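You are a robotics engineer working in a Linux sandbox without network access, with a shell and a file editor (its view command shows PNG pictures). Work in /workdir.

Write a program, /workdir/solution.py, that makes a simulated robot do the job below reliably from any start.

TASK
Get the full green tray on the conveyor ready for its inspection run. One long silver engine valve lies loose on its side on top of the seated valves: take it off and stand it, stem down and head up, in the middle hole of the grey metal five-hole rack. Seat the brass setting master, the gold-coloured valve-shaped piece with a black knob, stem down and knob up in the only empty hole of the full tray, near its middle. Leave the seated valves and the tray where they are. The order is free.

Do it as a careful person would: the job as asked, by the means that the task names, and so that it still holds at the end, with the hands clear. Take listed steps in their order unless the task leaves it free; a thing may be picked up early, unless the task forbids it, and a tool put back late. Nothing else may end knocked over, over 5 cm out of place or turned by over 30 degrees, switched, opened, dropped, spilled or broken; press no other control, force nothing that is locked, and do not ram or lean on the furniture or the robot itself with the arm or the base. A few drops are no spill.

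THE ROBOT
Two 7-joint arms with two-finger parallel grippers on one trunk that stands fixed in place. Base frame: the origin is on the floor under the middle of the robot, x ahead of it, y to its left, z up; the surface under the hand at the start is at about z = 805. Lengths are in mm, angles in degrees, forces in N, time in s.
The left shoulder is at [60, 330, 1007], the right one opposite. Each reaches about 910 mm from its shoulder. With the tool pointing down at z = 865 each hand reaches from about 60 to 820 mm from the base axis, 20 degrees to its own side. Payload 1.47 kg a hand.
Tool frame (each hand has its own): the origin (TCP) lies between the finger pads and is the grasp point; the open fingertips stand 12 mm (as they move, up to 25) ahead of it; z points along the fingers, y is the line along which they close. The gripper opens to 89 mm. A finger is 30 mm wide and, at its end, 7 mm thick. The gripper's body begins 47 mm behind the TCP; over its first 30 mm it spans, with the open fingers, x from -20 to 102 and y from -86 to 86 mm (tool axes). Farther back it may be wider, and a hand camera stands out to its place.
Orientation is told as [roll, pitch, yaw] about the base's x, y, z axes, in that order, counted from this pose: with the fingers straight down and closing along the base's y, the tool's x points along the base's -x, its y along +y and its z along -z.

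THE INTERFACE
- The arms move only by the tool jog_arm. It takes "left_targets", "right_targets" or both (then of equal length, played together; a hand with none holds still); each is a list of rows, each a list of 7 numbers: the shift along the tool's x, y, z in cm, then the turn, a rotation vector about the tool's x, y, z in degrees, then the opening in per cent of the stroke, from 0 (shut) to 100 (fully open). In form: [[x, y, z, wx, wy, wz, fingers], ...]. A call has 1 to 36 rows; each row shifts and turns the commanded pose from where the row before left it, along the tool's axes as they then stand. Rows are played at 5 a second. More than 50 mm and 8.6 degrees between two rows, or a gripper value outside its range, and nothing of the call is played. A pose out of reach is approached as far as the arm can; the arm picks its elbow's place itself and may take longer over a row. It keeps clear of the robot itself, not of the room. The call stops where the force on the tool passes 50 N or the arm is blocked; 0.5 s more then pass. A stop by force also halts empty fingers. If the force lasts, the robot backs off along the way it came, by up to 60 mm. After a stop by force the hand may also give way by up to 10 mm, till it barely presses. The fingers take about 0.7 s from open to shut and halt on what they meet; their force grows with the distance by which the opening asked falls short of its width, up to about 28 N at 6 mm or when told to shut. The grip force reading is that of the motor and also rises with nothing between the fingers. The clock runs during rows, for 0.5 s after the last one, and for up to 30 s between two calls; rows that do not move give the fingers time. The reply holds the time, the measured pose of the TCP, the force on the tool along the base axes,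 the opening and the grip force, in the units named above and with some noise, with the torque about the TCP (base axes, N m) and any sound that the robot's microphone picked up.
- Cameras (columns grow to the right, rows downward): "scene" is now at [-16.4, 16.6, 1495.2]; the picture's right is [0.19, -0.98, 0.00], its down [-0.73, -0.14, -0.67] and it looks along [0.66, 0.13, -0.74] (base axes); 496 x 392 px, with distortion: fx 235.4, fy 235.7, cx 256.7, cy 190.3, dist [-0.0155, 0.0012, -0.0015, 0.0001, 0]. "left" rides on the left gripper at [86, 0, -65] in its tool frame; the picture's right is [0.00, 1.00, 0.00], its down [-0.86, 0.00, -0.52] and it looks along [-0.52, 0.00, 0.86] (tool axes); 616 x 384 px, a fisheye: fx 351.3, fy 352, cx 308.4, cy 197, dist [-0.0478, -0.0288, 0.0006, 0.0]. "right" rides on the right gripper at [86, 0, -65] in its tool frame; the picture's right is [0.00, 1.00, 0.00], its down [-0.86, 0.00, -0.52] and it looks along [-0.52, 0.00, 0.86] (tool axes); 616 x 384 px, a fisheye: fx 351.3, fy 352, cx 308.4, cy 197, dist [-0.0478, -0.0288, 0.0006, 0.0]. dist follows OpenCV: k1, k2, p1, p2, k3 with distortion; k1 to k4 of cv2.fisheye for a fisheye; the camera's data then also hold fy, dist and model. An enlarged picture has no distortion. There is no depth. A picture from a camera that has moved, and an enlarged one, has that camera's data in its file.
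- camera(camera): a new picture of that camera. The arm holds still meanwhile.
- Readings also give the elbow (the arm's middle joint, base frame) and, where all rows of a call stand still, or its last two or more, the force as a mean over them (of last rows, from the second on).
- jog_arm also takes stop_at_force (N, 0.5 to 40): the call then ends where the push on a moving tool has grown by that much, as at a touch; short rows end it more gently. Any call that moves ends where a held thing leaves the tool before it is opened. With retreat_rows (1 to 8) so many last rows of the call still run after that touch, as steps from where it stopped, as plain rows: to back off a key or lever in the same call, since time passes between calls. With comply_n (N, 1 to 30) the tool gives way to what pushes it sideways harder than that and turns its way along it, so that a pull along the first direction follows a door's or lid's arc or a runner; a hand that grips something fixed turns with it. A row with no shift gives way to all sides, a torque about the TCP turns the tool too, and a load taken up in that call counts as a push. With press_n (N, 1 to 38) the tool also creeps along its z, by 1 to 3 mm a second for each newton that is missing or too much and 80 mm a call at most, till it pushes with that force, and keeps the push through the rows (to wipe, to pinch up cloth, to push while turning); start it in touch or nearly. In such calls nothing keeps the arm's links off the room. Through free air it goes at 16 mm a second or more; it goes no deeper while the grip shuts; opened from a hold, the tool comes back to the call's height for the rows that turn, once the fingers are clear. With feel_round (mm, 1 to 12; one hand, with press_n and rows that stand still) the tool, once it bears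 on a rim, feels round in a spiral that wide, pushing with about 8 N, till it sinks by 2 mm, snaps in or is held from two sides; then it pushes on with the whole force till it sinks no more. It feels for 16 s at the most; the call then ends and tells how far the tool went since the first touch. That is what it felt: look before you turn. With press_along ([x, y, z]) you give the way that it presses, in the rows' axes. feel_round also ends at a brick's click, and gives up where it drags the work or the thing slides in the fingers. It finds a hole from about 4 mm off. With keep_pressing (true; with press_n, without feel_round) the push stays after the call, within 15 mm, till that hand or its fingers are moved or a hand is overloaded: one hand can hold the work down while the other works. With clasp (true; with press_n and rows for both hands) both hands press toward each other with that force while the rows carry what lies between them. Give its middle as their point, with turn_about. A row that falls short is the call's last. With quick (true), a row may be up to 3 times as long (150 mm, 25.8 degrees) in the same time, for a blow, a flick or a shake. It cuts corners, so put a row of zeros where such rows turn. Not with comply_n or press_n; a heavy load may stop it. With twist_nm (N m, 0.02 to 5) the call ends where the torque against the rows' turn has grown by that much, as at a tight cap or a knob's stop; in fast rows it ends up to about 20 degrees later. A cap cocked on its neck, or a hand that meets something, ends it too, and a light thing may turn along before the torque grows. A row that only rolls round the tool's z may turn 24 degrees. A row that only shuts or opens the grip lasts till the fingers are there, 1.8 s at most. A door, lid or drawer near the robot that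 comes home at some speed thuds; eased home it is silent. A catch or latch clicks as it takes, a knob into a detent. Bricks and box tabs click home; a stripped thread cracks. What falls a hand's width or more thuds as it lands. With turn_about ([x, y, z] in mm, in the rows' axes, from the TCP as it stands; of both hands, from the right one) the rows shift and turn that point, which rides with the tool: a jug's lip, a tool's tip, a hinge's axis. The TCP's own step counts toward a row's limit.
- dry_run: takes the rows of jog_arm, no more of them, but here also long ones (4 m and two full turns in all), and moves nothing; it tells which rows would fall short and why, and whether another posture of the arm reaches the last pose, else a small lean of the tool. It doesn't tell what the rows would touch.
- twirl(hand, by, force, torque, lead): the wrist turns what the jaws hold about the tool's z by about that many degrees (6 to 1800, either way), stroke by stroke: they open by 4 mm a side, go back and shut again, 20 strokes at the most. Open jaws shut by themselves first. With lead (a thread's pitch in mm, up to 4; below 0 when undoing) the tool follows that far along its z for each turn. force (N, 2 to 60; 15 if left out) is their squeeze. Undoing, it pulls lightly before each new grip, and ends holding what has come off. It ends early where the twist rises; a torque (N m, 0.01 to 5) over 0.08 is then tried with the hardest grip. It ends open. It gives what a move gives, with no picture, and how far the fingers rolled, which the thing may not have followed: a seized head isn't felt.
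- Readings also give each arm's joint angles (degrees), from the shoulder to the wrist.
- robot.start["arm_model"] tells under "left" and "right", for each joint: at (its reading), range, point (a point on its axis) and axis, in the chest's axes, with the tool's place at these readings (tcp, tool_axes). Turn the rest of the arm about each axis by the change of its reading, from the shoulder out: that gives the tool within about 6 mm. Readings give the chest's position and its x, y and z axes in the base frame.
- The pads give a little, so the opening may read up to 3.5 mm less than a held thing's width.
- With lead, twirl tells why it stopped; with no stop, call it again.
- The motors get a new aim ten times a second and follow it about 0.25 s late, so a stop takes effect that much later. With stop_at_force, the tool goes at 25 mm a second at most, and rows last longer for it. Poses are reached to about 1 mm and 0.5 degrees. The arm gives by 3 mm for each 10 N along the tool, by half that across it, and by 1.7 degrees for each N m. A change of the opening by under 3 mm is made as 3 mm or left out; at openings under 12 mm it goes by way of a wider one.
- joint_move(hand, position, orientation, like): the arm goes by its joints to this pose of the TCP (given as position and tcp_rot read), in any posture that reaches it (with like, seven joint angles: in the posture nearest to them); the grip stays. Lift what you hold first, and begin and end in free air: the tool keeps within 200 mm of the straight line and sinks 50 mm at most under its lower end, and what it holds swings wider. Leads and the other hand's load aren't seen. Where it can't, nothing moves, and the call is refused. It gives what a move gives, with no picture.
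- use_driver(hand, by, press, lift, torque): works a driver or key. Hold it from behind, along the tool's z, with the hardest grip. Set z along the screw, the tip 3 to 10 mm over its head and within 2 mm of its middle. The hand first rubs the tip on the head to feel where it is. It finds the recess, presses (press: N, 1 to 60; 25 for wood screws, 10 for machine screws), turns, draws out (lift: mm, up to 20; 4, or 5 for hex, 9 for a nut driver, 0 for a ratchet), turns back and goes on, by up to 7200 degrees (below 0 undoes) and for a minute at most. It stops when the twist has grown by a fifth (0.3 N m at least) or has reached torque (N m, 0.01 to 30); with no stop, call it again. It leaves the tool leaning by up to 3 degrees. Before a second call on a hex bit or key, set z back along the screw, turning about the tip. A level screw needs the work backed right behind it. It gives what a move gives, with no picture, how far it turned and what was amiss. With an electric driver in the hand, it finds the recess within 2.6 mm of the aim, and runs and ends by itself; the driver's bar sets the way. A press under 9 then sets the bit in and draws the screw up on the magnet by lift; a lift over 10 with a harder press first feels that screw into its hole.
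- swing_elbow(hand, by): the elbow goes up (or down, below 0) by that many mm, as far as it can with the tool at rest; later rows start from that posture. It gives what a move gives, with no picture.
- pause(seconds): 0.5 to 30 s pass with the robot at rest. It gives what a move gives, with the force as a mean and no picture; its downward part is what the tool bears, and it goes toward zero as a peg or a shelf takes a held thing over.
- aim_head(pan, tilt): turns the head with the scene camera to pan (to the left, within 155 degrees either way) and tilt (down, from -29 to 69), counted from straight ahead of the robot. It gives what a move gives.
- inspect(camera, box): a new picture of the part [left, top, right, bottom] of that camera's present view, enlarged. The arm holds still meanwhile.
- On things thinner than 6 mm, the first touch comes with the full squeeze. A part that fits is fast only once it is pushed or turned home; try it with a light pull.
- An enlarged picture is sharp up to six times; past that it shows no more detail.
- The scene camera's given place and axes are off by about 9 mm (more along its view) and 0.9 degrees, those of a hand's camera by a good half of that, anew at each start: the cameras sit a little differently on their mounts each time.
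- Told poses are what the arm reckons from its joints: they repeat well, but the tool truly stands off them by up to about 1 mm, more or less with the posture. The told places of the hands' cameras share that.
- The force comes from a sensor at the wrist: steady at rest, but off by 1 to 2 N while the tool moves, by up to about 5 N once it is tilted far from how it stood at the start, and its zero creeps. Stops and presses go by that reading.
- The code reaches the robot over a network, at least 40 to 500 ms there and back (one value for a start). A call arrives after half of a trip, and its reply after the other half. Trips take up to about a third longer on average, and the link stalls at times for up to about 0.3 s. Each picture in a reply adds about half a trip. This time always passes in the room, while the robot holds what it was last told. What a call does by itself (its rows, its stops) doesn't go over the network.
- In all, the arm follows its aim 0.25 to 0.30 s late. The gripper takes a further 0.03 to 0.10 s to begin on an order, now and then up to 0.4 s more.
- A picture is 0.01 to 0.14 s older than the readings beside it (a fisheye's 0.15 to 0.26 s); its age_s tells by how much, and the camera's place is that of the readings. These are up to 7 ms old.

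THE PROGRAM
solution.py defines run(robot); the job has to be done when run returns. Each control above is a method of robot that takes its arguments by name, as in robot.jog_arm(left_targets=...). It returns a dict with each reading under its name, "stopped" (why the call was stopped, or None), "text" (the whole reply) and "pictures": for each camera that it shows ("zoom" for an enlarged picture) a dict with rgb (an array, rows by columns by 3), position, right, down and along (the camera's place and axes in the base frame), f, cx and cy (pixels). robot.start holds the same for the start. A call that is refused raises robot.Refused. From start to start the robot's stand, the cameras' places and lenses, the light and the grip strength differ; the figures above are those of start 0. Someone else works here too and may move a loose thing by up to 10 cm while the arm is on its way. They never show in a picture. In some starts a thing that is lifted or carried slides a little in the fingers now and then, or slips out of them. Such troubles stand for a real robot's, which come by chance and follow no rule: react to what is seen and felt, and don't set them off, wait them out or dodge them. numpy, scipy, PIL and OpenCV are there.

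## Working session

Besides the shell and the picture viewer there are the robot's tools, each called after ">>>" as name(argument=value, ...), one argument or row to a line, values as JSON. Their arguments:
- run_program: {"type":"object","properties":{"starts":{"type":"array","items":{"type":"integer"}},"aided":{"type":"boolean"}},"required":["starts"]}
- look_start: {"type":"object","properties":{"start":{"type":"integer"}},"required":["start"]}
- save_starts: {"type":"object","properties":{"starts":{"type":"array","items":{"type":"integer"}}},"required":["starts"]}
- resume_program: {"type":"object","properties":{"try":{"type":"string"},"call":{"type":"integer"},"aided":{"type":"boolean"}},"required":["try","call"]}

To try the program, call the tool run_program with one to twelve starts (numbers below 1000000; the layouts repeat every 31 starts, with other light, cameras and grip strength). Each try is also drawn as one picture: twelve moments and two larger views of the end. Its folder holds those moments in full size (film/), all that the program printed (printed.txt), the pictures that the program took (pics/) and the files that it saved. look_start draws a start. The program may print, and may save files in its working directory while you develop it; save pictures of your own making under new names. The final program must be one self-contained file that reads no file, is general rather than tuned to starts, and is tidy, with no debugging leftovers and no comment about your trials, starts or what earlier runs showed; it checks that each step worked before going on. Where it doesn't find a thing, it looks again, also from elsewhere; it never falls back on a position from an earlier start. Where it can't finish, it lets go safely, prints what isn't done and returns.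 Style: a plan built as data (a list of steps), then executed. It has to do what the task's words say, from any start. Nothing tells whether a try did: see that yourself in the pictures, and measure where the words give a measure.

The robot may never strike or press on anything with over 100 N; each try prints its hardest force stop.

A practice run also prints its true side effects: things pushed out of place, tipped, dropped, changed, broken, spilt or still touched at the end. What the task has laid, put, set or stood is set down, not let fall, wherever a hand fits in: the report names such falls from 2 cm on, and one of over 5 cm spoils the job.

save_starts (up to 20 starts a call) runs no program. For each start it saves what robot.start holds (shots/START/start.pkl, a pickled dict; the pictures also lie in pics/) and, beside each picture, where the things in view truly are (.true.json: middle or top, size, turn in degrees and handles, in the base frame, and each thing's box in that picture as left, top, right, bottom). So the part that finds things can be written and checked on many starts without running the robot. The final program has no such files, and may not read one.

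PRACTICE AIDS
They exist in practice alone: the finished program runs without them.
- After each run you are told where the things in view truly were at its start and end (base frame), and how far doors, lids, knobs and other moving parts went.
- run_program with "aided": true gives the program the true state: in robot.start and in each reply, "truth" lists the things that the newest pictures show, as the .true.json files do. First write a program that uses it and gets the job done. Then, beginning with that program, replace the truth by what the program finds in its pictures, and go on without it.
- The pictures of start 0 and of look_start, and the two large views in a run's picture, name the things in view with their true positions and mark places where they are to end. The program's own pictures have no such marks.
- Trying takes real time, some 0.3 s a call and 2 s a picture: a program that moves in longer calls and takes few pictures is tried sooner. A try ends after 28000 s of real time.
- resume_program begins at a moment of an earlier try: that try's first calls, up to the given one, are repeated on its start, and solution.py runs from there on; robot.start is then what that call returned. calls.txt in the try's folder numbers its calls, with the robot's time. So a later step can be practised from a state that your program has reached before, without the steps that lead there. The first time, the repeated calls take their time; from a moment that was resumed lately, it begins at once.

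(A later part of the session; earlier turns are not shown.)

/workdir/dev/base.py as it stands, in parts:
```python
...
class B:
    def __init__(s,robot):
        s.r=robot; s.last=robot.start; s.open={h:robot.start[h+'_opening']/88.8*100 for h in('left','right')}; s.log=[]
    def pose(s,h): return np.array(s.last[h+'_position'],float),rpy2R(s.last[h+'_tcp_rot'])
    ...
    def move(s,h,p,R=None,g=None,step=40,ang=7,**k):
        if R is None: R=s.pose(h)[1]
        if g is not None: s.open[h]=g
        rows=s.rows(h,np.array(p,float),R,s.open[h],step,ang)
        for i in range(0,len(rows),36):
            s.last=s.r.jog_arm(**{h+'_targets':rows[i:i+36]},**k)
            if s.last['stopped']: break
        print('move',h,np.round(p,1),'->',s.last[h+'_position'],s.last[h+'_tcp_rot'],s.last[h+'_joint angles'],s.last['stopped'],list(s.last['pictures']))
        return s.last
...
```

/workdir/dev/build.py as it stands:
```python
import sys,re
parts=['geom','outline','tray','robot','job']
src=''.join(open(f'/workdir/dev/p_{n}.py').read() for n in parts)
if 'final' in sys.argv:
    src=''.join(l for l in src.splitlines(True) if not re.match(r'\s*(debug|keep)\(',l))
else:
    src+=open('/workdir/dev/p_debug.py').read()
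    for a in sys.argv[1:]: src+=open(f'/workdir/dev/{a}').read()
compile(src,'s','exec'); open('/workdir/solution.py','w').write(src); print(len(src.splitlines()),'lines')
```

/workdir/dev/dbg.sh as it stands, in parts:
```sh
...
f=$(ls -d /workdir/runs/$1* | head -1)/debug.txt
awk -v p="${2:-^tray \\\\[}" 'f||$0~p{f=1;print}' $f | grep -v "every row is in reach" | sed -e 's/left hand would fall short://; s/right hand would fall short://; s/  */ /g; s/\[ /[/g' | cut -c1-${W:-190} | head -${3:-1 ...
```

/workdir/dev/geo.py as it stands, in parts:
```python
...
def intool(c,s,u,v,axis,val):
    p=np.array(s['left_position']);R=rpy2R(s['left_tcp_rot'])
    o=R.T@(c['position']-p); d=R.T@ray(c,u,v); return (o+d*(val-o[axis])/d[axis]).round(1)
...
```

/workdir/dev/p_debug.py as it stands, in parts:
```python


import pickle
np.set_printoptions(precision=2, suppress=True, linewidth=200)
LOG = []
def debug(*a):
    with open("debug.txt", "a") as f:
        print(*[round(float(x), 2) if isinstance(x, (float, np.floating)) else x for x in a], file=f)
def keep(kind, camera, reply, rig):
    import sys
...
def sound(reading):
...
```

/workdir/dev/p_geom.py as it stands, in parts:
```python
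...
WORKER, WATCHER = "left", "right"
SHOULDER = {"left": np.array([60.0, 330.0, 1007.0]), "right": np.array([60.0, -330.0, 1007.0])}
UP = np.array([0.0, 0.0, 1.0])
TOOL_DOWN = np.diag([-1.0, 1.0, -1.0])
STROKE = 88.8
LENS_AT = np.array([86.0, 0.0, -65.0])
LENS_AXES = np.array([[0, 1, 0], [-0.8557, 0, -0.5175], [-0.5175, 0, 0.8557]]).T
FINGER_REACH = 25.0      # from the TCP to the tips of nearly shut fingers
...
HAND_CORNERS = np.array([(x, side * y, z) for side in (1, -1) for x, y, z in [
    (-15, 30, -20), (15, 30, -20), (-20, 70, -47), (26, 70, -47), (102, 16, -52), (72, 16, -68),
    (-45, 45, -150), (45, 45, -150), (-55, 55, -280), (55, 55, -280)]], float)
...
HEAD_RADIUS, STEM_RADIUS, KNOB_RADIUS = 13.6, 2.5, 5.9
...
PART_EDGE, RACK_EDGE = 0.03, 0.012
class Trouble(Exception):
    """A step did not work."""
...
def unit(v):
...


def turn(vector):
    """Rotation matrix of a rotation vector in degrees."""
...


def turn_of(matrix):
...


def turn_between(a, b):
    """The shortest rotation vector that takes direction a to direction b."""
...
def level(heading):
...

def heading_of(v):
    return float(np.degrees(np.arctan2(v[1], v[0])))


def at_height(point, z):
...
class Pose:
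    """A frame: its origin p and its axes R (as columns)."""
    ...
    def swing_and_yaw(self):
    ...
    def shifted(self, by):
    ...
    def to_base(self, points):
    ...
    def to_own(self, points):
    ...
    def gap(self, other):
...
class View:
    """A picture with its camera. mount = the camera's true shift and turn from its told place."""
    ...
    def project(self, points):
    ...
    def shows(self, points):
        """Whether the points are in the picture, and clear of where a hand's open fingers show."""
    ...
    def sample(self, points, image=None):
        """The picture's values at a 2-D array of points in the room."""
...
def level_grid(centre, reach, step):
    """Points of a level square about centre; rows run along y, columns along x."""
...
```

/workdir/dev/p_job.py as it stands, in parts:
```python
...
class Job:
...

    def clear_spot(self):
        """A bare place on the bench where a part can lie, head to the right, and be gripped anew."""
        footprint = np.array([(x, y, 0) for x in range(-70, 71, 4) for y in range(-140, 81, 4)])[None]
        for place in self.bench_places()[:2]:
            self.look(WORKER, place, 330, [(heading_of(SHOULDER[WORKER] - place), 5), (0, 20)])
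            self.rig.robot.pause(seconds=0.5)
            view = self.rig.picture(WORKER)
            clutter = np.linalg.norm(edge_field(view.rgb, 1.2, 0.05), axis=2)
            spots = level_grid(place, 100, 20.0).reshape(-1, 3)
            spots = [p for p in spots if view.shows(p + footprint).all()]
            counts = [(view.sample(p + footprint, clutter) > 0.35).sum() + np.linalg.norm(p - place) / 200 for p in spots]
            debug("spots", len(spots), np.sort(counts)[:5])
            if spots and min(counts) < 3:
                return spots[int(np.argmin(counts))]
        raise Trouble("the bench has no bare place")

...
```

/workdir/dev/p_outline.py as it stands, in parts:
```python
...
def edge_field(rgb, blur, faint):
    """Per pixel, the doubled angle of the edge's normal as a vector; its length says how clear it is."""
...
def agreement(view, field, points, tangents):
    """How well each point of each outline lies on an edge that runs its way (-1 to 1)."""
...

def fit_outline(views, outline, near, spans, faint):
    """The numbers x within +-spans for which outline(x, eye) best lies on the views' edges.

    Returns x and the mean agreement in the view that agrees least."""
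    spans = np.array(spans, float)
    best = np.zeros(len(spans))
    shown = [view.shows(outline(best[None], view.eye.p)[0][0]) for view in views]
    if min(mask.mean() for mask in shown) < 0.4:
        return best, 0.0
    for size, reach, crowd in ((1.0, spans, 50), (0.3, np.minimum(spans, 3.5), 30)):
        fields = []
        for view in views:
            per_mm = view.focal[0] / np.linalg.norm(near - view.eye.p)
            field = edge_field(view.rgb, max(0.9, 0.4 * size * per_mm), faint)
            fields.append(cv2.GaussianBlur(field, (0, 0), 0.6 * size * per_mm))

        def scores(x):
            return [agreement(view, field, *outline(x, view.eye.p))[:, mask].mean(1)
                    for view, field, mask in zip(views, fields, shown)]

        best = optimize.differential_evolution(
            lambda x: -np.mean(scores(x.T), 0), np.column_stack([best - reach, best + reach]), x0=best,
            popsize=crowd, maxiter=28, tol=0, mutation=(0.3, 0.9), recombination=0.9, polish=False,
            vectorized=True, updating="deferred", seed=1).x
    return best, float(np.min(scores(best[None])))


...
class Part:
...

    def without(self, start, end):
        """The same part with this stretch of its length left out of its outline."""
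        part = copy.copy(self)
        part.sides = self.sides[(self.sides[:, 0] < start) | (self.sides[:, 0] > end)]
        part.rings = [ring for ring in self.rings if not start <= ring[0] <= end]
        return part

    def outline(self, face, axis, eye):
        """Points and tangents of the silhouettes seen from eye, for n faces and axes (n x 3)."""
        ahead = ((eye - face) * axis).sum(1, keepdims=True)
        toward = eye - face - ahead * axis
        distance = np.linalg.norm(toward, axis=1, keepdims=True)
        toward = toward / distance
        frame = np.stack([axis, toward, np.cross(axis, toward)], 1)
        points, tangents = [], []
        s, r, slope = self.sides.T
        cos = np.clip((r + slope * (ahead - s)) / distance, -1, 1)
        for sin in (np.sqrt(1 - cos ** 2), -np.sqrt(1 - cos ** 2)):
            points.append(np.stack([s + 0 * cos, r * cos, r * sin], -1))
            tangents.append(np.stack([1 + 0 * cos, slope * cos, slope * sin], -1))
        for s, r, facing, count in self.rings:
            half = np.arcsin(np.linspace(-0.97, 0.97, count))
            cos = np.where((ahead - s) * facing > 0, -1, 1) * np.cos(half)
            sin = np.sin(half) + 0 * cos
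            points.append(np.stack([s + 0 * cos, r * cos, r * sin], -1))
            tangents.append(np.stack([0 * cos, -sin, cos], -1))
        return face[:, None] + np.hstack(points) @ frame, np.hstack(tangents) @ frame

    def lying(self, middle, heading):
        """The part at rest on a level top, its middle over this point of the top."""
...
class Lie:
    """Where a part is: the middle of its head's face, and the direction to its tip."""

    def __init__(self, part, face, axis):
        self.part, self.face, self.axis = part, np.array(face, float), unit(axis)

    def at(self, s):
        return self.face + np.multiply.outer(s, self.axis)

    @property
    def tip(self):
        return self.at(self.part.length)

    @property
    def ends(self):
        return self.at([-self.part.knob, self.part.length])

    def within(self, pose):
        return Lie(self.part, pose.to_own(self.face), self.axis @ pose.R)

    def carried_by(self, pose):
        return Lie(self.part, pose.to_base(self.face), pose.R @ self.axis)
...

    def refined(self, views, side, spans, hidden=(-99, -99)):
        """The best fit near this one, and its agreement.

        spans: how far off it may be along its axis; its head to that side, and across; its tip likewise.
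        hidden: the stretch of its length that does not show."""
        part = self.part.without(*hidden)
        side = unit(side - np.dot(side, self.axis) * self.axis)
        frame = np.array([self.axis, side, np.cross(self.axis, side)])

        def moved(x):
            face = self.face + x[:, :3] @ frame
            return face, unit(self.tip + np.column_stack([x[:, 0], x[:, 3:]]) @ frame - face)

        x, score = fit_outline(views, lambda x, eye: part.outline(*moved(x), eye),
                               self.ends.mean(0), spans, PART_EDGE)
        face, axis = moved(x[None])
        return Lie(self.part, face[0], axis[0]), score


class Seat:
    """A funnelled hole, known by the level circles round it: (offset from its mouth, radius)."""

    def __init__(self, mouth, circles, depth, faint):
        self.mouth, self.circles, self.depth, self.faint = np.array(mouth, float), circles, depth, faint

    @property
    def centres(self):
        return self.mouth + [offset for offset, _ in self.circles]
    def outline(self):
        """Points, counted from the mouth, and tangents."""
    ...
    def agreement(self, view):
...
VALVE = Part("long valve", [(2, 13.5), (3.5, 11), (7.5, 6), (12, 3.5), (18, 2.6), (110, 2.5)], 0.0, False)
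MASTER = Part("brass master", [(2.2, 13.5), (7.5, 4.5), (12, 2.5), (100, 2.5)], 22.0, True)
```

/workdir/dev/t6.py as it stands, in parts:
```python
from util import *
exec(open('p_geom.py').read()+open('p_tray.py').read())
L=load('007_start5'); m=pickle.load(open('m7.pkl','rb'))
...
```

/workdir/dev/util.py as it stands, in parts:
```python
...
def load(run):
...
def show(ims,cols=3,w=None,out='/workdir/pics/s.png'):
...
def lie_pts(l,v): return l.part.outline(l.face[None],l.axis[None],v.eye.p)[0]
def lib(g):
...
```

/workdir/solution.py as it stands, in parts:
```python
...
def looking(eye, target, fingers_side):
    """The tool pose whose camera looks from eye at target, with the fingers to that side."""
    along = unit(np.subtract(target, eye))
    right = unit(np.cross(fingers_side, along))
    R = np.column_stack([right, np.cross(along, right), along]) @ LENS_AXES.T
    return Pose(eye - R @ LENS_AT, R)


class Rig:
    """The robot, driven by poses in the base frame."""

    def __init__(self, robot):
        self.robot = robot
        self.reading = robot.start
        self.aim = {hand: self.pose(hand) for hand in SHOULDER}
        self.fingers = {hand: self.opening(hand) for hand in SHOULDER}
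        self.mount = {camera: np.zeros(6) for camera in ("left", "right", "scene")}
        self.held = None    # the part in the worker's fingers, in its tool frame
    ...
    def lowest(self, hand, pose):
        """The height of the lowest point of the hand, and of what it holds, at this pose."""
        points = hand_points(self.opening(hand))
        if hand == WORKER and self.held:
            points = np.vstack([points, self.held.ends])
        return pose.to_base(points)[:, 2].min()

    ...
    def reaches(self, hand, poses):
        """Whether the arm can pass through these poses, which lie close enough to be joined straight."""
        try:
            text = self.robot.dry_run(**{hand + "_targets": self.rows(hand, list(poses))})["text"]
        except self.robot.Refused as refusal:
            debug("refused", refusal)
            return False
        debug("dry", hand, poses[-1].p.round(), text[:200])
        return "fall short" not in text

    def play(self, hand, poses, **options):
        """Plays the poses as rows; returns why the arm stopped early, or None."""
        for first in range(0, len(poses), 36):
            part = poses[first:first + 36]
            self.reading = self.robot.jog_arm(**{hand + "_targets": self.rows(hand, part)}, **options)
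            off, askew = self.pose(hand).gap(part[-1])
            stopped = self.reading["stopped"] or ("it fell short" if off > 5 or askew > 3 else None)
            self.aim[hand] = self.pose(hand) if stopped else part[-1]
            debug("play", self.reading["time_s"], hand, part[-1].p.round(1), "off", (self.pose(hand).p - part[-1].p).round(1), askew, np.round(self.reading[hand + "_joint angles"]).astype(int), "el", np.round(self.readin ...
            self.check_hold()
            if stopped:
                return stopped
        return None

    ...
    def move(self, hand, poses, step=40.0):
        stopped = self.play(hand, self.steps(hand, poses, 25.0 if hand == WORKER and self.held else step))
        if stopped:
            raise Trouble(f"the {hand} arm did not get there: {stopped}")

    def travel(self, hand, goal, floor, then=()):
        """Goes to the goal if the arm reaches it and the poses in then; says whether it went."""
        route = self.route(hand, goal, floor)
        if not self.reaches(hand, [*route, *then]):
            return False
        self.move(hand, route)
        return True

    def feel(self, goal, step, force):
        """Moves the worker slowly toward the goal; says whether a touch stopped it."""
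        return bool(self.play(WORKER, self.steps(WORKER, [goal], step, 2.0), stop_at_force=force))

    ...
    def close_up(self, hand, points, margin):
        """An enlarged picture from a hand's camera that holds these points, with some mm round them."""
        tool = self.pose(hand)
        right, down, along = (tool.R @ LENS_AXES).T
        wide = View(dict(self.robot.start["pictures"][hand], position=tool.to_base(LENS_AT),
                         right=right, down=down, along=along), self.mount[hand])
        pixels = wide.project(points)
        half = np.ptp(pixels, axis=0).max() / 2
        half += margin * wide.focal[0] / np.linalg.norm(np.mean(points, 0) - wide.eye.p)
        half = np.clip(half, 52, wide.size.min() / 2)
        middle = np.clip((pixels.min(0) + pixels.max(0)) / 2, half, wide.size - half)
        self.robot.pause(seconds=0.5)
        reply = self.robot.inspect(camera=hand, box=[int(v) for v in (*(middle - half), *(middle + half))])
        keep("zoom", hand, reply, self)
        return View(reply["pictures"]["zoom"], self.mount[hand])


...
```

View /workdir/pics/s.png

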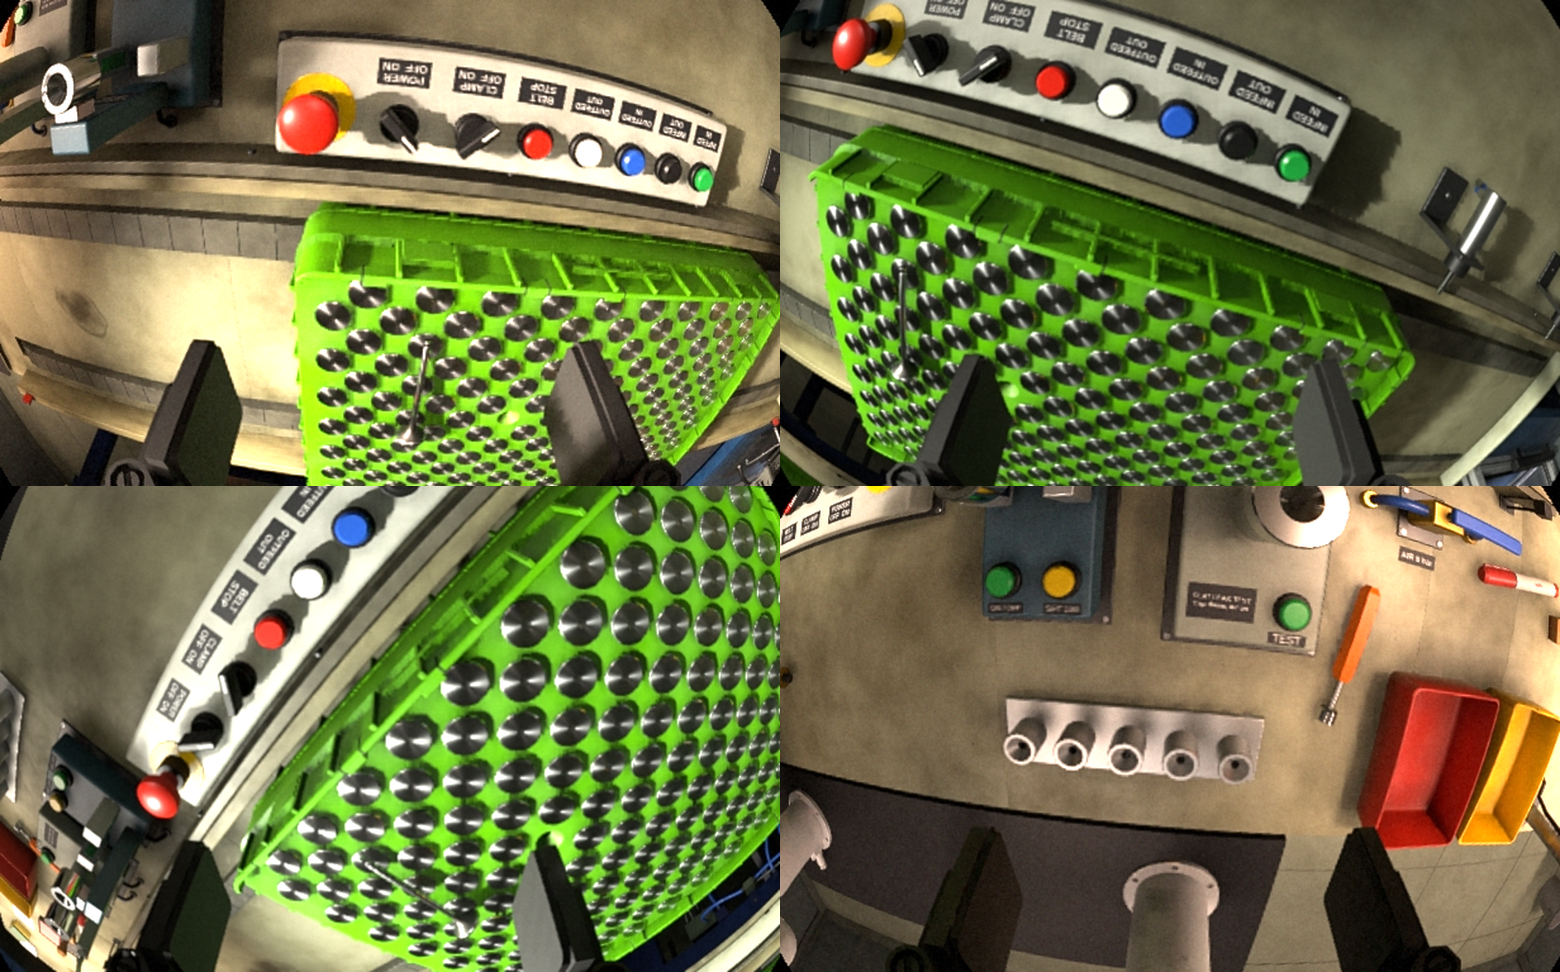

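```bash
cd /workdir/dev; cat > fk.py <<'E'
import pickle,numpy as np
from scipy.spatial.transform import Rotation as Ro
M=pickle.load(open('/workdir/shots/0/start.pkl','rb'))['arm_model']
def fk(h,q):
    m=M[h]; R=np.eye(3); t=np.zeros(3); pts=[]
    for a,p,q0,qq in zip(m['axis'],m['point'],m['at'],q):
        p=np.array(p); pts.append(R@p+t); r=Ro.from_rotvec(np.array(a)*np.radians(qq-q0)).as_matrix()
        t=R@(p-r@p)+t; R=R@r
    return np.array(pts+[R@m['tcp']+t])+[0,0,1007], R@np.array(m['tool_axes']).T
if __name__=='__main__':
    for j4 in (0,10,20,30,40,50,60,70,100,130,140,150,160,170,180):
        P,R=fk('left',[0,0,0,j4,0,90,0]); print(j4,round(np.linalg.norm(P[4]-P[0])),end='; ')
    print((P[4]-P[7])@R)
E
python3 fk.py; python3 - <<'E'
import json
t=json.load(open('/workdir/shots/0/pics/000_scene.true.json')) if False else None
import glob
f=glob.glob('/workdir/shots/0/**/*scene*true*',recursive=True)[0]
for t in json.load(open(f)) if isinstance(json.load(open(f)),list) else json.load(open(f))['things']:
    if 'engine valve'!=t['name']: print(t['name'],t.get('centre'),t.get('size'))
E
grep -h "colour\|^rack\|^seat\|in hand\|^stands\|^hover\|^found\|^mount\|short" /workdir/runs/010_start[56]/debug.txt | grep -v ^dry | cut -c1-170
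```

```text
0 636; 10 645; 20 649; 30 648; 40 642; 50 631; 60 615; 70 595; 100 509; 130 388; 140 342; 150 293; 160 242; 170 191; 180 139; [-7.59264131e+01  2.79490713e-02 -2.46776890e+02]
long engine valve [770.0, 45.0, 938.0] [28.0, 28.0, 110.0]
third rack hole None [8.0, 8.0]
brass setting master [360.0, 220.0, 814.0] [28.0, 28.0, 122.0]
gauge power button [455.0, -177.0, 857.0] None
gauge set button [455.0, -223.0, 857.0] None
leak tester flap [573.0, -360.0, 1016.0] None
valve sample rack [315.0, -275.0, 826.0] [64.0, 230.0, 43.0]
conveyor emergency stop [572.0, -50.0, 893.0] None
leak test button [445.0, -390.0, 851.0] None
power switch [578.0, 10.0, 872.0] None
outfeed out button [578.0, 160.0, 865.0] None
outfeed in button [578.0, 205.0, 865.0] None
belt stop button [578.0, 115.0, 865.0] None
tray clamp switch [578.0, 65.0, 872.0] None
infeed out button [578.0, 250.0, 865.0] None
infeed in button [578.0, 295.0, 865.0] None
mount right [-0.63  2.4  -8.19  0.2   0.29 -0.04] 103 927.56 0.2
mount left [ -0.46  -2.15 -11.13   1.15  -0.2   -0.41] 101 922.78 0.66
rack [ 264.47 -324.5   848.  ] 90.0 0.82 [ 264.69 -325.69  847.98] 0.91 [0.76 0.82 0.88 0.89 0.91]
colour long valve 174.46 180.22 -0.02
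found long valve [773.09  -5.72 943.69] [663.66  -5.59 932.56] 0.66
hover (-30, 1, np.float64(0.0), False) [773.66  -6.07 943.65] [664.14  -5.61 933.37] 0.65
colour long valve 37.92 33.39 0.06
found long valve [294.02 -46.76 824.89] [286.36  60.99 804.1 ] 0.42
hover (25.0, 1, 0, False) [292.12 -47.16 823.74] [289.03  60.91 803.45] 0.37
seat [ 264.08 -325.94  848.07] 0.86
in hand [ 265.64 -332.53  981.21] [ 262.71 -323.46  871.63] 0.5 was [ 264.98 -327.55  982.66] [ 264.99 -326.8   872.66]
seat [ 264.12 -326.02  848.2 ] 0.84
in hand [ 263.37 -328.16  972.19] [ 266.53 -327.64  862.24] 0.47 was [ 264.1  -328.11  972.75] [ 264.29 -327.51  862.75]
short -0.54
stands long valve [ 272.13 -327.47  922.38] [ 263.76 -326.58  812.7 ] 0.48
colour brass master 60.41 19.54 0.46
found brass master [309.67 131.02 820.02] [309.81 230.35 808.48] 0.78
hover (25.0, 1, 0, True) [309.35 130.99 819.94] [309.47 230.34 808.62] 0.24
seat [768.16  88.44 929.1 ] 0.82
in hand [ 771.54   84.17 1044.62] [770.62  83.66 944.63] 0.58 was [ 771.06   85.85 1045.36] [770.71  85.66 945.37]
seat [768.23  88.03 929.14] 0.84
in hand [ 770.54   88.5  1041.1 ] [770.74  87.59 941.11] 0.57 was [ 770.38   87.78 1041.4 ] [770.35  87.32 941.4 ]
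short 1.08
stands brass master [768.78  88.75 929.76] [774.47  96.56 830.23] 0.58
mount right [-0.1   0.06  5.18 -0.01 -0.1  -0.19] 105 927.94 0.18
mount left [ 4.57  2.1  -4.92 -0.18  0.15  0.38] 108 925.88 0.32
rack [ 317.04 -273.5   848.  ] 90.0 0.73 [ 315.7  -275.02  847.99] 0.89 [0.81 0.84 0.88 0.88 0.85]
colour long valve 109.66 108.6 0.0
found long valve [824.73  44.41 943.52] [715.22  44.33 933.15] 0.66
hover (-30, 1, np.float64(0.0), False) [824.94  44.42 943.39] [715.45  44.2  932.83] 0.67
colour long valve 35.08 29.12 0.08
found long valve [342.83 -24.32 820.41] [340.11  84.2  802.65] 0.48
hover (25.0, 1, 0, False) [342.97 -24.49 819.72] [340.16  84.15 802.7 ] 0.37
seat [ 315.46 -275.02  847.67] 0.85
in hand [ 314.86 -275.37  981.8 ] [ 314.1  -269.11  871.98] 0.59 was [ 314.9  -274.02  983.71] [ 315.12 -273.72  873.71]
seat [ 315.56 -275.07  847.88] 0.82
in hand [ 314.76 -273.7   973.75] [ 315.47 -273.44  863.75] 0.55 was [ 314.44 -274.05  973.58] [ 315.16 -273.62  863.58]
short -0.73
stands long valve [ 313.64 -281.22  921.54] [ 315.45 -274.16  811.79] 0.65
colour brass master 48.94 9.63 0.59
found brass master [360.46 181.17 820.19] [360.22 280.49 808.5 ] 0.74
hover (25.0, 1, 0, True) [360.35 181.07 819.66] [360.21 280.43 808.36] 0.58
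seat [818.44 138.95 928.58] 0.8
in hand [ 819.37  136.89 1051.13] [819.48 136.75 951.13] 0.54 was [ 818.47  137.06 1051.75] [818.71 137.11 951.75]
short 0.63
stands brass master [818.92 139.84 929.23] [819.37 145.56 829.4 ] 0.5
```

```bash
cd /workdir/dev; mkdir -p old1 && cp p_*.py old1/; python3 - <<'E'
s=open('p_outline.py').read()
s=s.replace('''def fit_outline(views, outline, near, spans, faint):
    """The numbers x within +-spans for which outline(x, eye) best lies on the views' edges.

    Returns x and the mean agreement in the view that agrees least."""
    spans = np.array(spans, float)
    best = np.zeros(len(spans))
    shown = [view.shows(outline(best[None], view.eye.p)[0][0]) for view in views]
    if min(mask.mean() for mask in shown) < 0.4:
        return best, 0.0
''','''def fit_outline(views, outline, near, spans, faint, exposed=lambda points, eye: True):
    """The numbers x within +-spans for which outline(x, eye) best lies on the views' edges.

    Only exposed points count. Returns x and the mean agreement in the view that agrees least."""
    spans = np.array(spans, float)
    best = np.zeros(len(spans))
    shown = []
    for view in views:
        points = outline(best[None], view.eye.p)[0][0]
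        shown.append(view.shows(points) & exposed(points, view.eye.p))
        if view.shows(points).mean() < 0.4 or shown[-1].sum() < 10:
            return best, 0.0
''')
i=s.index('    def without(self'); j=s.index('    def outline(self, face')
s=s[:i]+s[j:]
i=s.index('    def refined(self, views, side'); j=s.index('class Seat:')
s=s[:i]+'''    def behind_head(self, points, eye):
        centre = self.at(1.0)
        beyond, ahead = (points - centre) @ self.axis, (eye - centre) @ self.axis
        crossing = points + (eye - points) * (beyond / (beyond - ahead + 1e-9))[:, None]
        return (beyond * ahead < 0) & (np.linalg.norm(crossing - centre, axis=1) < HEAD_RADIUS - 2)

    def refined(self, views, side, spans, hidden=(-99, -99)):
        """The best fit near this one, and its agreement.

        spans: how far off it may be along its axis; its head to that side, and across; its tip likewise.
        hidden: the stretch of its length that does not show."""
        side = unit(side - np.dot(side, self.axis) * self.axis)
        frame = np.array([self.axis, side, np.cross(self.axis, side)])

        def moved(x):
            face = self.face + x[:, :3] @ frame
            return face, unit(self.tip + np.column_stack([x[:, 0], x[:, 3:]]) @ frame - face)

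        def exposed(points, eye):
            s = (points - self.face) @ self.axis
            return ((s < hidden[0]) | (s > hidden[1])) & ~self.behind_head(points, eye)

        x, score = fit_outline(views, lambda x, eye: self.part.outline(*moved(x), eye),
                               self.middle, spans, PART_EDGE, exposed)
        face, axis = moved(x[None])
        return Lie(self.part, face[0], axis[0]), score


'''+s[j:]
s=s.replace('''    def within(self, pose):''','''    @property
    def middle(self):
        return self.at(self.part.length / 2)

    def within(self, pose):''')
open('p_outline.py','w').write(s)
s=open('p_geom.py').read()
open('p_geom.py','w').write(s)
E
cat > t10.py <<'E'
from util import *
lib(globals())
def V(l): return View(l['pic'],l['mount'])
for run in ('009','010_start2','010_start5','010_start6'):
  L=load(run)
  for i,l in enumerate(L):
    if l['by'][0]=='overview' and i+3<len(L) and L[i+1]['by'][0]=='find' and L[i+3]['by'][0]=='pick':
      for part,name in((VALVE,'long engine valve'),(MASTER,'brass setting master')):
        t=[t for t in l['truth'] if t['name']==name]
        if not t or t[0]['centre'][2]>830 or np.linalg.norm(V(L[i+1]).project(np.array(t[0]['centre']))-308)>120: continue
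        c=np.array(t[0]['centre']); l0=part.lying(at_height(c+[0,part.knob/2,0],805),90)
        vs=[V(L[i+k]) for k in range(3)]; h=V(L[i+3])
        a,fa=l0.refined(vs,UP,[8,.5,8,.5,8]); b,fb=l0.refined(vs,UP,[8,6,8,6,8]); d,fd=a.refined([h],UP,[6,.3,6,.3,6]); e,fe=a.refined(vs+[h],UP,[3,.3,3,.3,3])
        print(run,i,name[:4],'flat',a.ends.mean(0)-c,round(fa,2),'free',b.face-a.face,b.tip-a.tip,round(fb,2),'hover',d.face-a.face,d.tip-a.tip,round(fd,2),round(fe,2))
E
python3 t10.py
```

```text
009 19 long flat [-0.44  0.99 -0.35] 0.5 free [-0.22 -0.22  0.45] [ 0.98 -0.6  -2.58] 0.52 hover [ 0.96  2.43 -0.87] [ 0.22  2.49 -0.24] 0.37 0.31
009 25 long flat [-0.53  0.47 -0.31] 0.53 free [ 0.01  0.02 -0.08] [ 0.06  0.   -0.24] 0.54 hover [ 0.63  2.71 -0.69] [ 0.28  2.75 -0.3 ] 0.41 0.29
009 34 bras flat [-0.38  1.64  0.95] 0.78 free [0.01 0.02 0.03] [-0.03  0.02  0.03] 0.78 hover [-0.31  0.91 -0.71] [-0.2   0.96 -0.29] 0.63 0.61
010_start2 19 long flat [-0.11  0.75  0.24] 0.33 free [-0.15  0.2   1.86] [ 1.11 -0.57 -3.5 ] 0.39 hover [-0.35  2.52 -0.31] [ 0.08  2.5  -0.55] 0.38 0.33
010_start2 28 bras flat [-0.56  0.75  1.15] 0.52 free [ 0.    0.   -0.01] [-0.01  0.   -0.  ] 0.52 hover [-0.36  1.23 -0.74] [-0.67  1.24 -0.68] 0.63 0.51
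010_start2 32 bras flat [-0.27  0.65  1.12] 0.52 free [-0.   -0.   -0.01] [-0.02 -0.   -0.01] 0.52 hover [-0.4  1.7 -0.8] [-0.57  1.73 -0.63] 0.63 0.51
010_start2 36 bras flat [-0.    0.22  1.  ] 0.54 free [-0.01 -0.02 -0.02] [ 0.01 -0.02 -0.02] 0.53 hover [-0.63  1.78 -0.81] [-0.77  1.8  -0.67] 0.64 0.5
010_start5 19 long flat [-1.39 -1.72 -0.04] 0.45 free [0.84 0.93 2.92] [ 0.8  -0.   -3.63] 0.49 hover [ 0.26  2.99 -0.93] [-0.44  3.02 -0.48] 0.42 0.37
010_start5 30 bras flat [-0.33 -0.34  1.47] 0.77 free [0.01 0.   0.06] [-0.01 -0.01 -0.04] 0.77 hover [-0.88  0.3  -0.34] [-1.27  0.27 -0.63] 0.61 0.33
010_start6 19 long flat [ 0.3  -1.26  0.42] 0.45 free [-0.19  0.56  1.07] [ 0.61 -0.21 -4.77] 0.48 hover [-0.13  1.5  -0.51] [ 0.32  1.51 -0.57] 0.43 0.39
010_start6 30 bras flat [ 0.37 -0.1   1.42] 0.74 free [-0.03  0.02  0.33] [-0.04 -0.02 -0.04] 0.74 hover [-0.26  0.2  -0.62] [-0.07  0.2  -0.59] 0.68 0.65
```

```bash
cd /workdir/dev; cat > t11.py <<'E'
from util import *
lib(globals())
def V(l): return View(l['pic'],l['mount'])
ims=[]
for run,i in (('009',19),('010_start2',19)):
  L=load(run); l=L[i]; part=VALVE
  t=[t for t in l['truth'] if t['name']=='long engine valve']
  c=np.array(t[0]['centre']); l0=part.lying(at_height(c,805),90)
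  vs=[V(L[i+k]) for k in range(4)]
  a,fa=l0.refined(vs,UP,[8,.5,8,.5,8]); print(a.face,a.tip,c)
  for v in vs[1:]:
    K=2; im=np.clip(cv2.resize(v.rgb,None,fx=K,fy=K,interpolation=cv2.INTER_CUBIC)*2.2,0,255).astype(np.uint8)
    for p in v.project(lie_pts(a,v).reshape(-1,3)): cv2.circle(im,tuple(((p+.5)*K-.5).round().astype(int).tolist()),2,(255,0,0),-1)
    for s,w in((8,190),(104,190)):
      p=(v.project(a.at(s))*K).astype(int); im2=cv2.copyMakeBorder(im,w,w,w,w,0); ims.append(im2[p[1]:p[1]+2*w,p[0]:p[0]+2*w])
show(ims,6,260)
E
python3 t11.py
```

```text
[337.85 -25.45 819.09] [337.49  83.84 806.55] [338.  28. 813.]
[290.28 -41.73 819.77] [289.52  67.62 807.81] [290.  12. 813.]
```

View /workdir/pics/s.png

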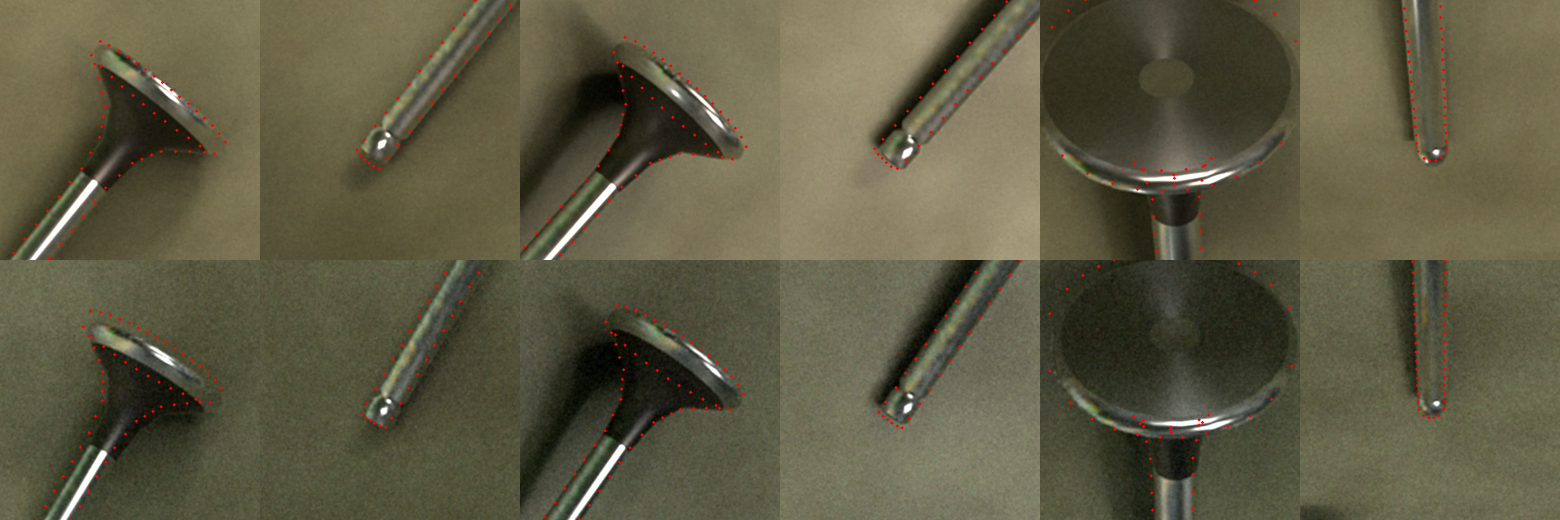

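```bash
cd /workdir/dev; cat > p_robot.py <<'E'


# ---------------------------------------------------------------- the robot

def finger_tips(opening):
    """Corners of the fingertips, in the tool frame."""
    reach = np.interp(opening, [27, 53, STROKE], [FINGER_REACH, 22.5, 12])
    return np.array([(x, side * (opening / 2 + y), reach - back) for side in (1, -1) for y in (0, 7)
                     for x, back in ((-15, 3), (-12, 0), (12, 0), (15, 3))])


def stretch(hand, pose):
    """The least distance from the shoulder to the wrist, which lies on a circle behind the tool."""
    x, y, z = pose.to_own(SHOULDER[hand])
    return np.hypot(z + WRIST_BEHIND, np.hypot(x, y) - WRIST_ASIDE)


def looking(eye, target, fingers_side):
    """The tool pose whose camera looks from eye at target, with the fingers to that side."""
    along = unit(np.subtract(target, eye))
    right = unit(np.cross(fingers_side, along))
    R = np.column_stack([right, np.cross(along, right), along]) @ LENS_AXES.T
    return Pose(eye - R @ LENS_AT, R)


class Rig:
    """The robot, driven by poses in the base frame."""

    def __init__(self, robot):
        self.robot = robot
        self.reading = robot.start
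        self.fingers = {hand: STROKE for hand in SHOULDER}
        self.mount = {camera: np.zeros(6) for camera in ("left", "right", "scene")}
        self.held = None    # the part in the worker's fingers, in its tool frame
        self.lost = None    # where it was when it slipped out

    def pose(self, hand):
        angles = Rotation.from_euler("xyz", self.reading[hand + "_tcp_rot"], degrees=True)
        return Pose(self.reading[hand + "_position"], angles.as_matrix() @ TOOL_DOWN)

    def joints(self, hand):
        return np.array(self.reading[hand + "_joint angles"])

    def opening(self, hand):
        return self.reading[hand + "_opening"]

    def lowest(self, hand, pose):
        """The height of the lowest point of the hand, and of what it holds, at this pose."""
        points = [finger_tips(self.opening(hand)), HAND_CORNERS]
        if hand == WORKER and self.held:
            points.append(self.held.ends)
        return pose.to_base(np.vstack(points))[:, 2].min()

    def raised(self, hand, pose, floor):
        return pose.shifted(max(0.0, floor - self.lowest(hand, pose)) * UP)

    def route(self, hand, goal, floor):
        """Poses to the goal that turn the way the wrist allows and, between the ends, stay over the floor."""
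        def arm_heading(pose):
            return heading_of(pose.to_base([0, 0, -200.0]) - SHOULDER[hand])

        here = self.pose(hand)
        (swing, yaw), (new_swing, new_yaw) = here.swing_and_yaw(), goal.swing_and_yaw()
        wrist = self.joints(hand)[6] * (1 if hand == "left" else -1)
        yaw += 360 * round((arm_heading(here) + 180 + wrist - yaw) / 360)
        middle = yaw if here.gap(goal)[1] < 10 else arm_heading(goal) + 180
        new_yaw += 360 * round((middle - new_yaw) / 360)
        degrees = np.linalg.norm(new_swing - swing) + abs(new_yaw - yaw)
        poses = []
        for t in np.linspace(0, 1, 2 + int(max(here.gap(goal)[0] / 70, degrees / 18))):
            R = turn(swing + t * (new_swing - swing)) @ turn((yaw + t * (new_yaw - yaw)) * UP)
            poses.append(self.raised(hand, Pose(here.p + t * (goal.p - here.p), R @ TOOL_DOWN), floor))
        return [*poses, goal]

    def rows(self, hand, poses):
        percent = min(100.0, 100 * self.fingers[hand] / STROKE)
        return {hand + "_targets": [[*map(float, a.to_own(b.p) / 10), *map(float, turn_of(a.R.T @ b.R)), percent]
                                    for a, b in zip([self.pose(hand), *poses], poses)]}

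    def reaches(self, hand, poses):
        """Whether the arm can pass through these poses, which lie close enough to be joined straight."""
        try:
            text = self.robot.dry_run(**self.rows(hand, poses))["text"]
        except self.robot.Refused:
            debug("refused")
            return False
        debug("dry", hand, poses[-1].p.round(), round(stretch(hand, poses[-1])), text[:200])
        return "fall short" not in text

    def take_in(self, reply):
        self.reading = reply
        if self.held and self.opening(WORKER) < 0.8:
            self.lost, self.held = self.held.carried_by(self.pose(WORKER)), None
            raise Trouble(f"the {self.lost.part.name} slipped out of the fingers")

    def play(self, hand, poses, step, angle=6.0, **options):
        """Passes through the poses in rows no longer than step; returns why the arm stopped early, or None."""
        while poses:
            fine = []
            for a, b in zip([self.pose(hand), *poses], poses):
                shift, twist = b.p - a.p, turn_of(a.R.T @ b.R)
                count = int(max(np.linalg.norm(shift) / step, np.linalg.norm(twist) / angle) - 1e-6) + 1
                fine += [Pose(a.p + shift * k / count, a.R @ turn(twist * k / count)) for k in range(1, count + 1)]
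            now, poses = fine[:36], fine[36:]
            reply = self.robot.jog_arm(**self.rows(hand, now), **options)
            debug_play(self, hand, now[-1], reply)
            self.take_in(reply)
            off, askew = self.pose(hand).gap(now[-1])
            if reply["stopped"] or off > 10 or askew > 4:
                return reply["stopped"] or "it fell short"
        return None

    def move(self, hand, poses, step=40.0):
        stopped = self.play(hand, poses, min(step, 25.0) if hand == WORKER and self.held else step)
        if stopped:
            raise Trouble(f"the {hand} arm did not get there: {stopped}")

    def settle(self, goal):
        """A short, slow move of the worker that ends exactly at the goal."""
        for _ in range(3):
            if self.pose(WORKER).gap(goal)[0] > 0.6 or self.pose(WORKER).gap(goal)[1] > 0.7:
                self.move(WORKER, [goal, goal], 10.0)

    def travel(self, hand, goal, floor, then=()):
        """Goes to the goal if the arm reaches it and the poses in then; says whether it went."""
        route = self.route(hand, goal, floor)
        if not self.reaches(hand, [*route, *then]):
            return False
        self.move(hand, route)
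        return True

    def feel(self, goal, step, force):
        """Moves the worker slowly toward the goal; says whether a touch stopped it."""
        return bool(self.play(WORKER, [goal], step, 2.0, stop_at_force=force))

    def set_fingers(self, width):
        if width != self.fingers[WORKER]:
            self.fingers[WORKER] = width
            self.play(WORKER, [self.pose(WORKER)] * 3, 1.0)

    def repose(self, hand, pose, joints):
        """Goes to the pose by the joints, so as to end in the posture nearest to these angles."""
        angles = Rotation.from_matrix(pose.R @ TOOL_DOWN).as_euler("xyz", degrees=True)
        self.take_in(self.robot.joint_move(hand=hand, position=pose.p.tolist(), orientation=angles.tolist(), like=joints))
        debug_play(self, hand, pose, self.reading)

    def picture(self, camera):
        self.take_in(self.robot.pause(seconds=0.5))
        reply = self.robot.camera(camera=camera)
        keep(camera, camera, reply, self)
        return View(reply["pictures"][camera], self.mount[camera])

    def close_up(self, hand, points, margin):
        """An enlarged picture from a hand's camera that holds these points, with some mm round them."""
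        self.take_in(self.robot.pause(seconds=0.5))
        tool = self.pose(hand)
        right, down, along = (tool.R @ LENS_AXES).T
        wide = View(dict(self.robot.start["pictures"][hand], position=tool.to_base(LENS_AT),
                         right=right, down=down, along=along), self.mount[hand])
        pixels = wide.project(points)
        half = np.ptp(pixels, axis=0).max() / 2
        half += margin * wide.focal[0] / np.linalg.norm(np.mean(points, 0) - wide.eye.p)
        half = np.clip(half, 52, wide.size.min() / 2)
        middle = np.clip((pixels.min(0) + pixels.max(0)) / 2, half, wide.size - half)
        reply = self.robot.inspect(camera=hand, box=[int(v) for v in (*(middle - half), *(middle + half))])
        keep("zoom", hand, reply, self)
        return View(reply["pictures"]["zoom"], self.mount[hand])
E
python3 - <<'E'
s=open('p_geom.py').read()
s=s.replace('''STROKE = 88.8
''','''WRIST_BEHIND, WRIST_ASIDE = 247.0, 76.0
EASY_REACH, FULL_REACH, NEAREST_REACH = 618.0, 641.0, 240.0     # from the shoulder to the wrist
STROKE = 88.8
''')
s=s.replace('''def heading_of(v):''','''def slanted(bearing, slant):
    """The direction that leans from straight up by slant, toward a bearing."""
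    return np.cos(np.radians(slant)) * UP + np.sin(np.radians(slant)) * level(bearing)


def angle_between(a, b):
    return float(np.linalg.norm(turn_between(a, b)))


def heading_of(v):''')
open('p_geom.py','w').write(s)
s=open('p_debug.py').read()
s+='''def debug_play(rig, hand, goal, r):
    import sys
    f = sys._getframe(1)
    while f.f_code.co_name in ("play", "move", "travel", "feel", "set_fingers"):
        f = f.f_back
    debug("play", r["time_s"], f.f_code.co_name, hand[0], goal.p.round(1), "off", (np.array(r[hand + "_position"]) - goal.p).round(1), "J", np.round(r[hand + "_joint angles"]).astype(int), "ez", round(r[hand + "_elbow"][2]), "F", r[hand + "_contact_force"], "open", r["left_opening"], r["stopped"] or "", sound(r))
'''
open('p_debug.py','w').write(s)
s=open('build.py').read().replace("(debug|keep)","(debug|debug_play|keep)")
open('build.py','w').write(s)
E
cat > t12.py <<'E'
from util import *
lib(globals())
def V(l): return View(l['pic'],l['mount'])
ims=[]
for run in ('009','010_start2','010_start4','010_start5','010_start6'):
  L=load(run)
  for l in [l for l in L if l['by'][0]=='clear_spot'][:1]:
    v=V(l); g=level_grid([300,120,805],260,1.5)
    e=v.sample(g,np.linalg.norm(edge_field(v.rgb,1.2,0.05),axis=2)); im=np.clip(v.sample(g)*2,0,255)
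    im[e>0.2]=(0,0,255); im[e>0.35]=(255,0,0); im[~v.shows(g)]*=0.3; ims.append(im)
show(ims,5,310)
E
python3 t12.py
```

```text
(no output)
```

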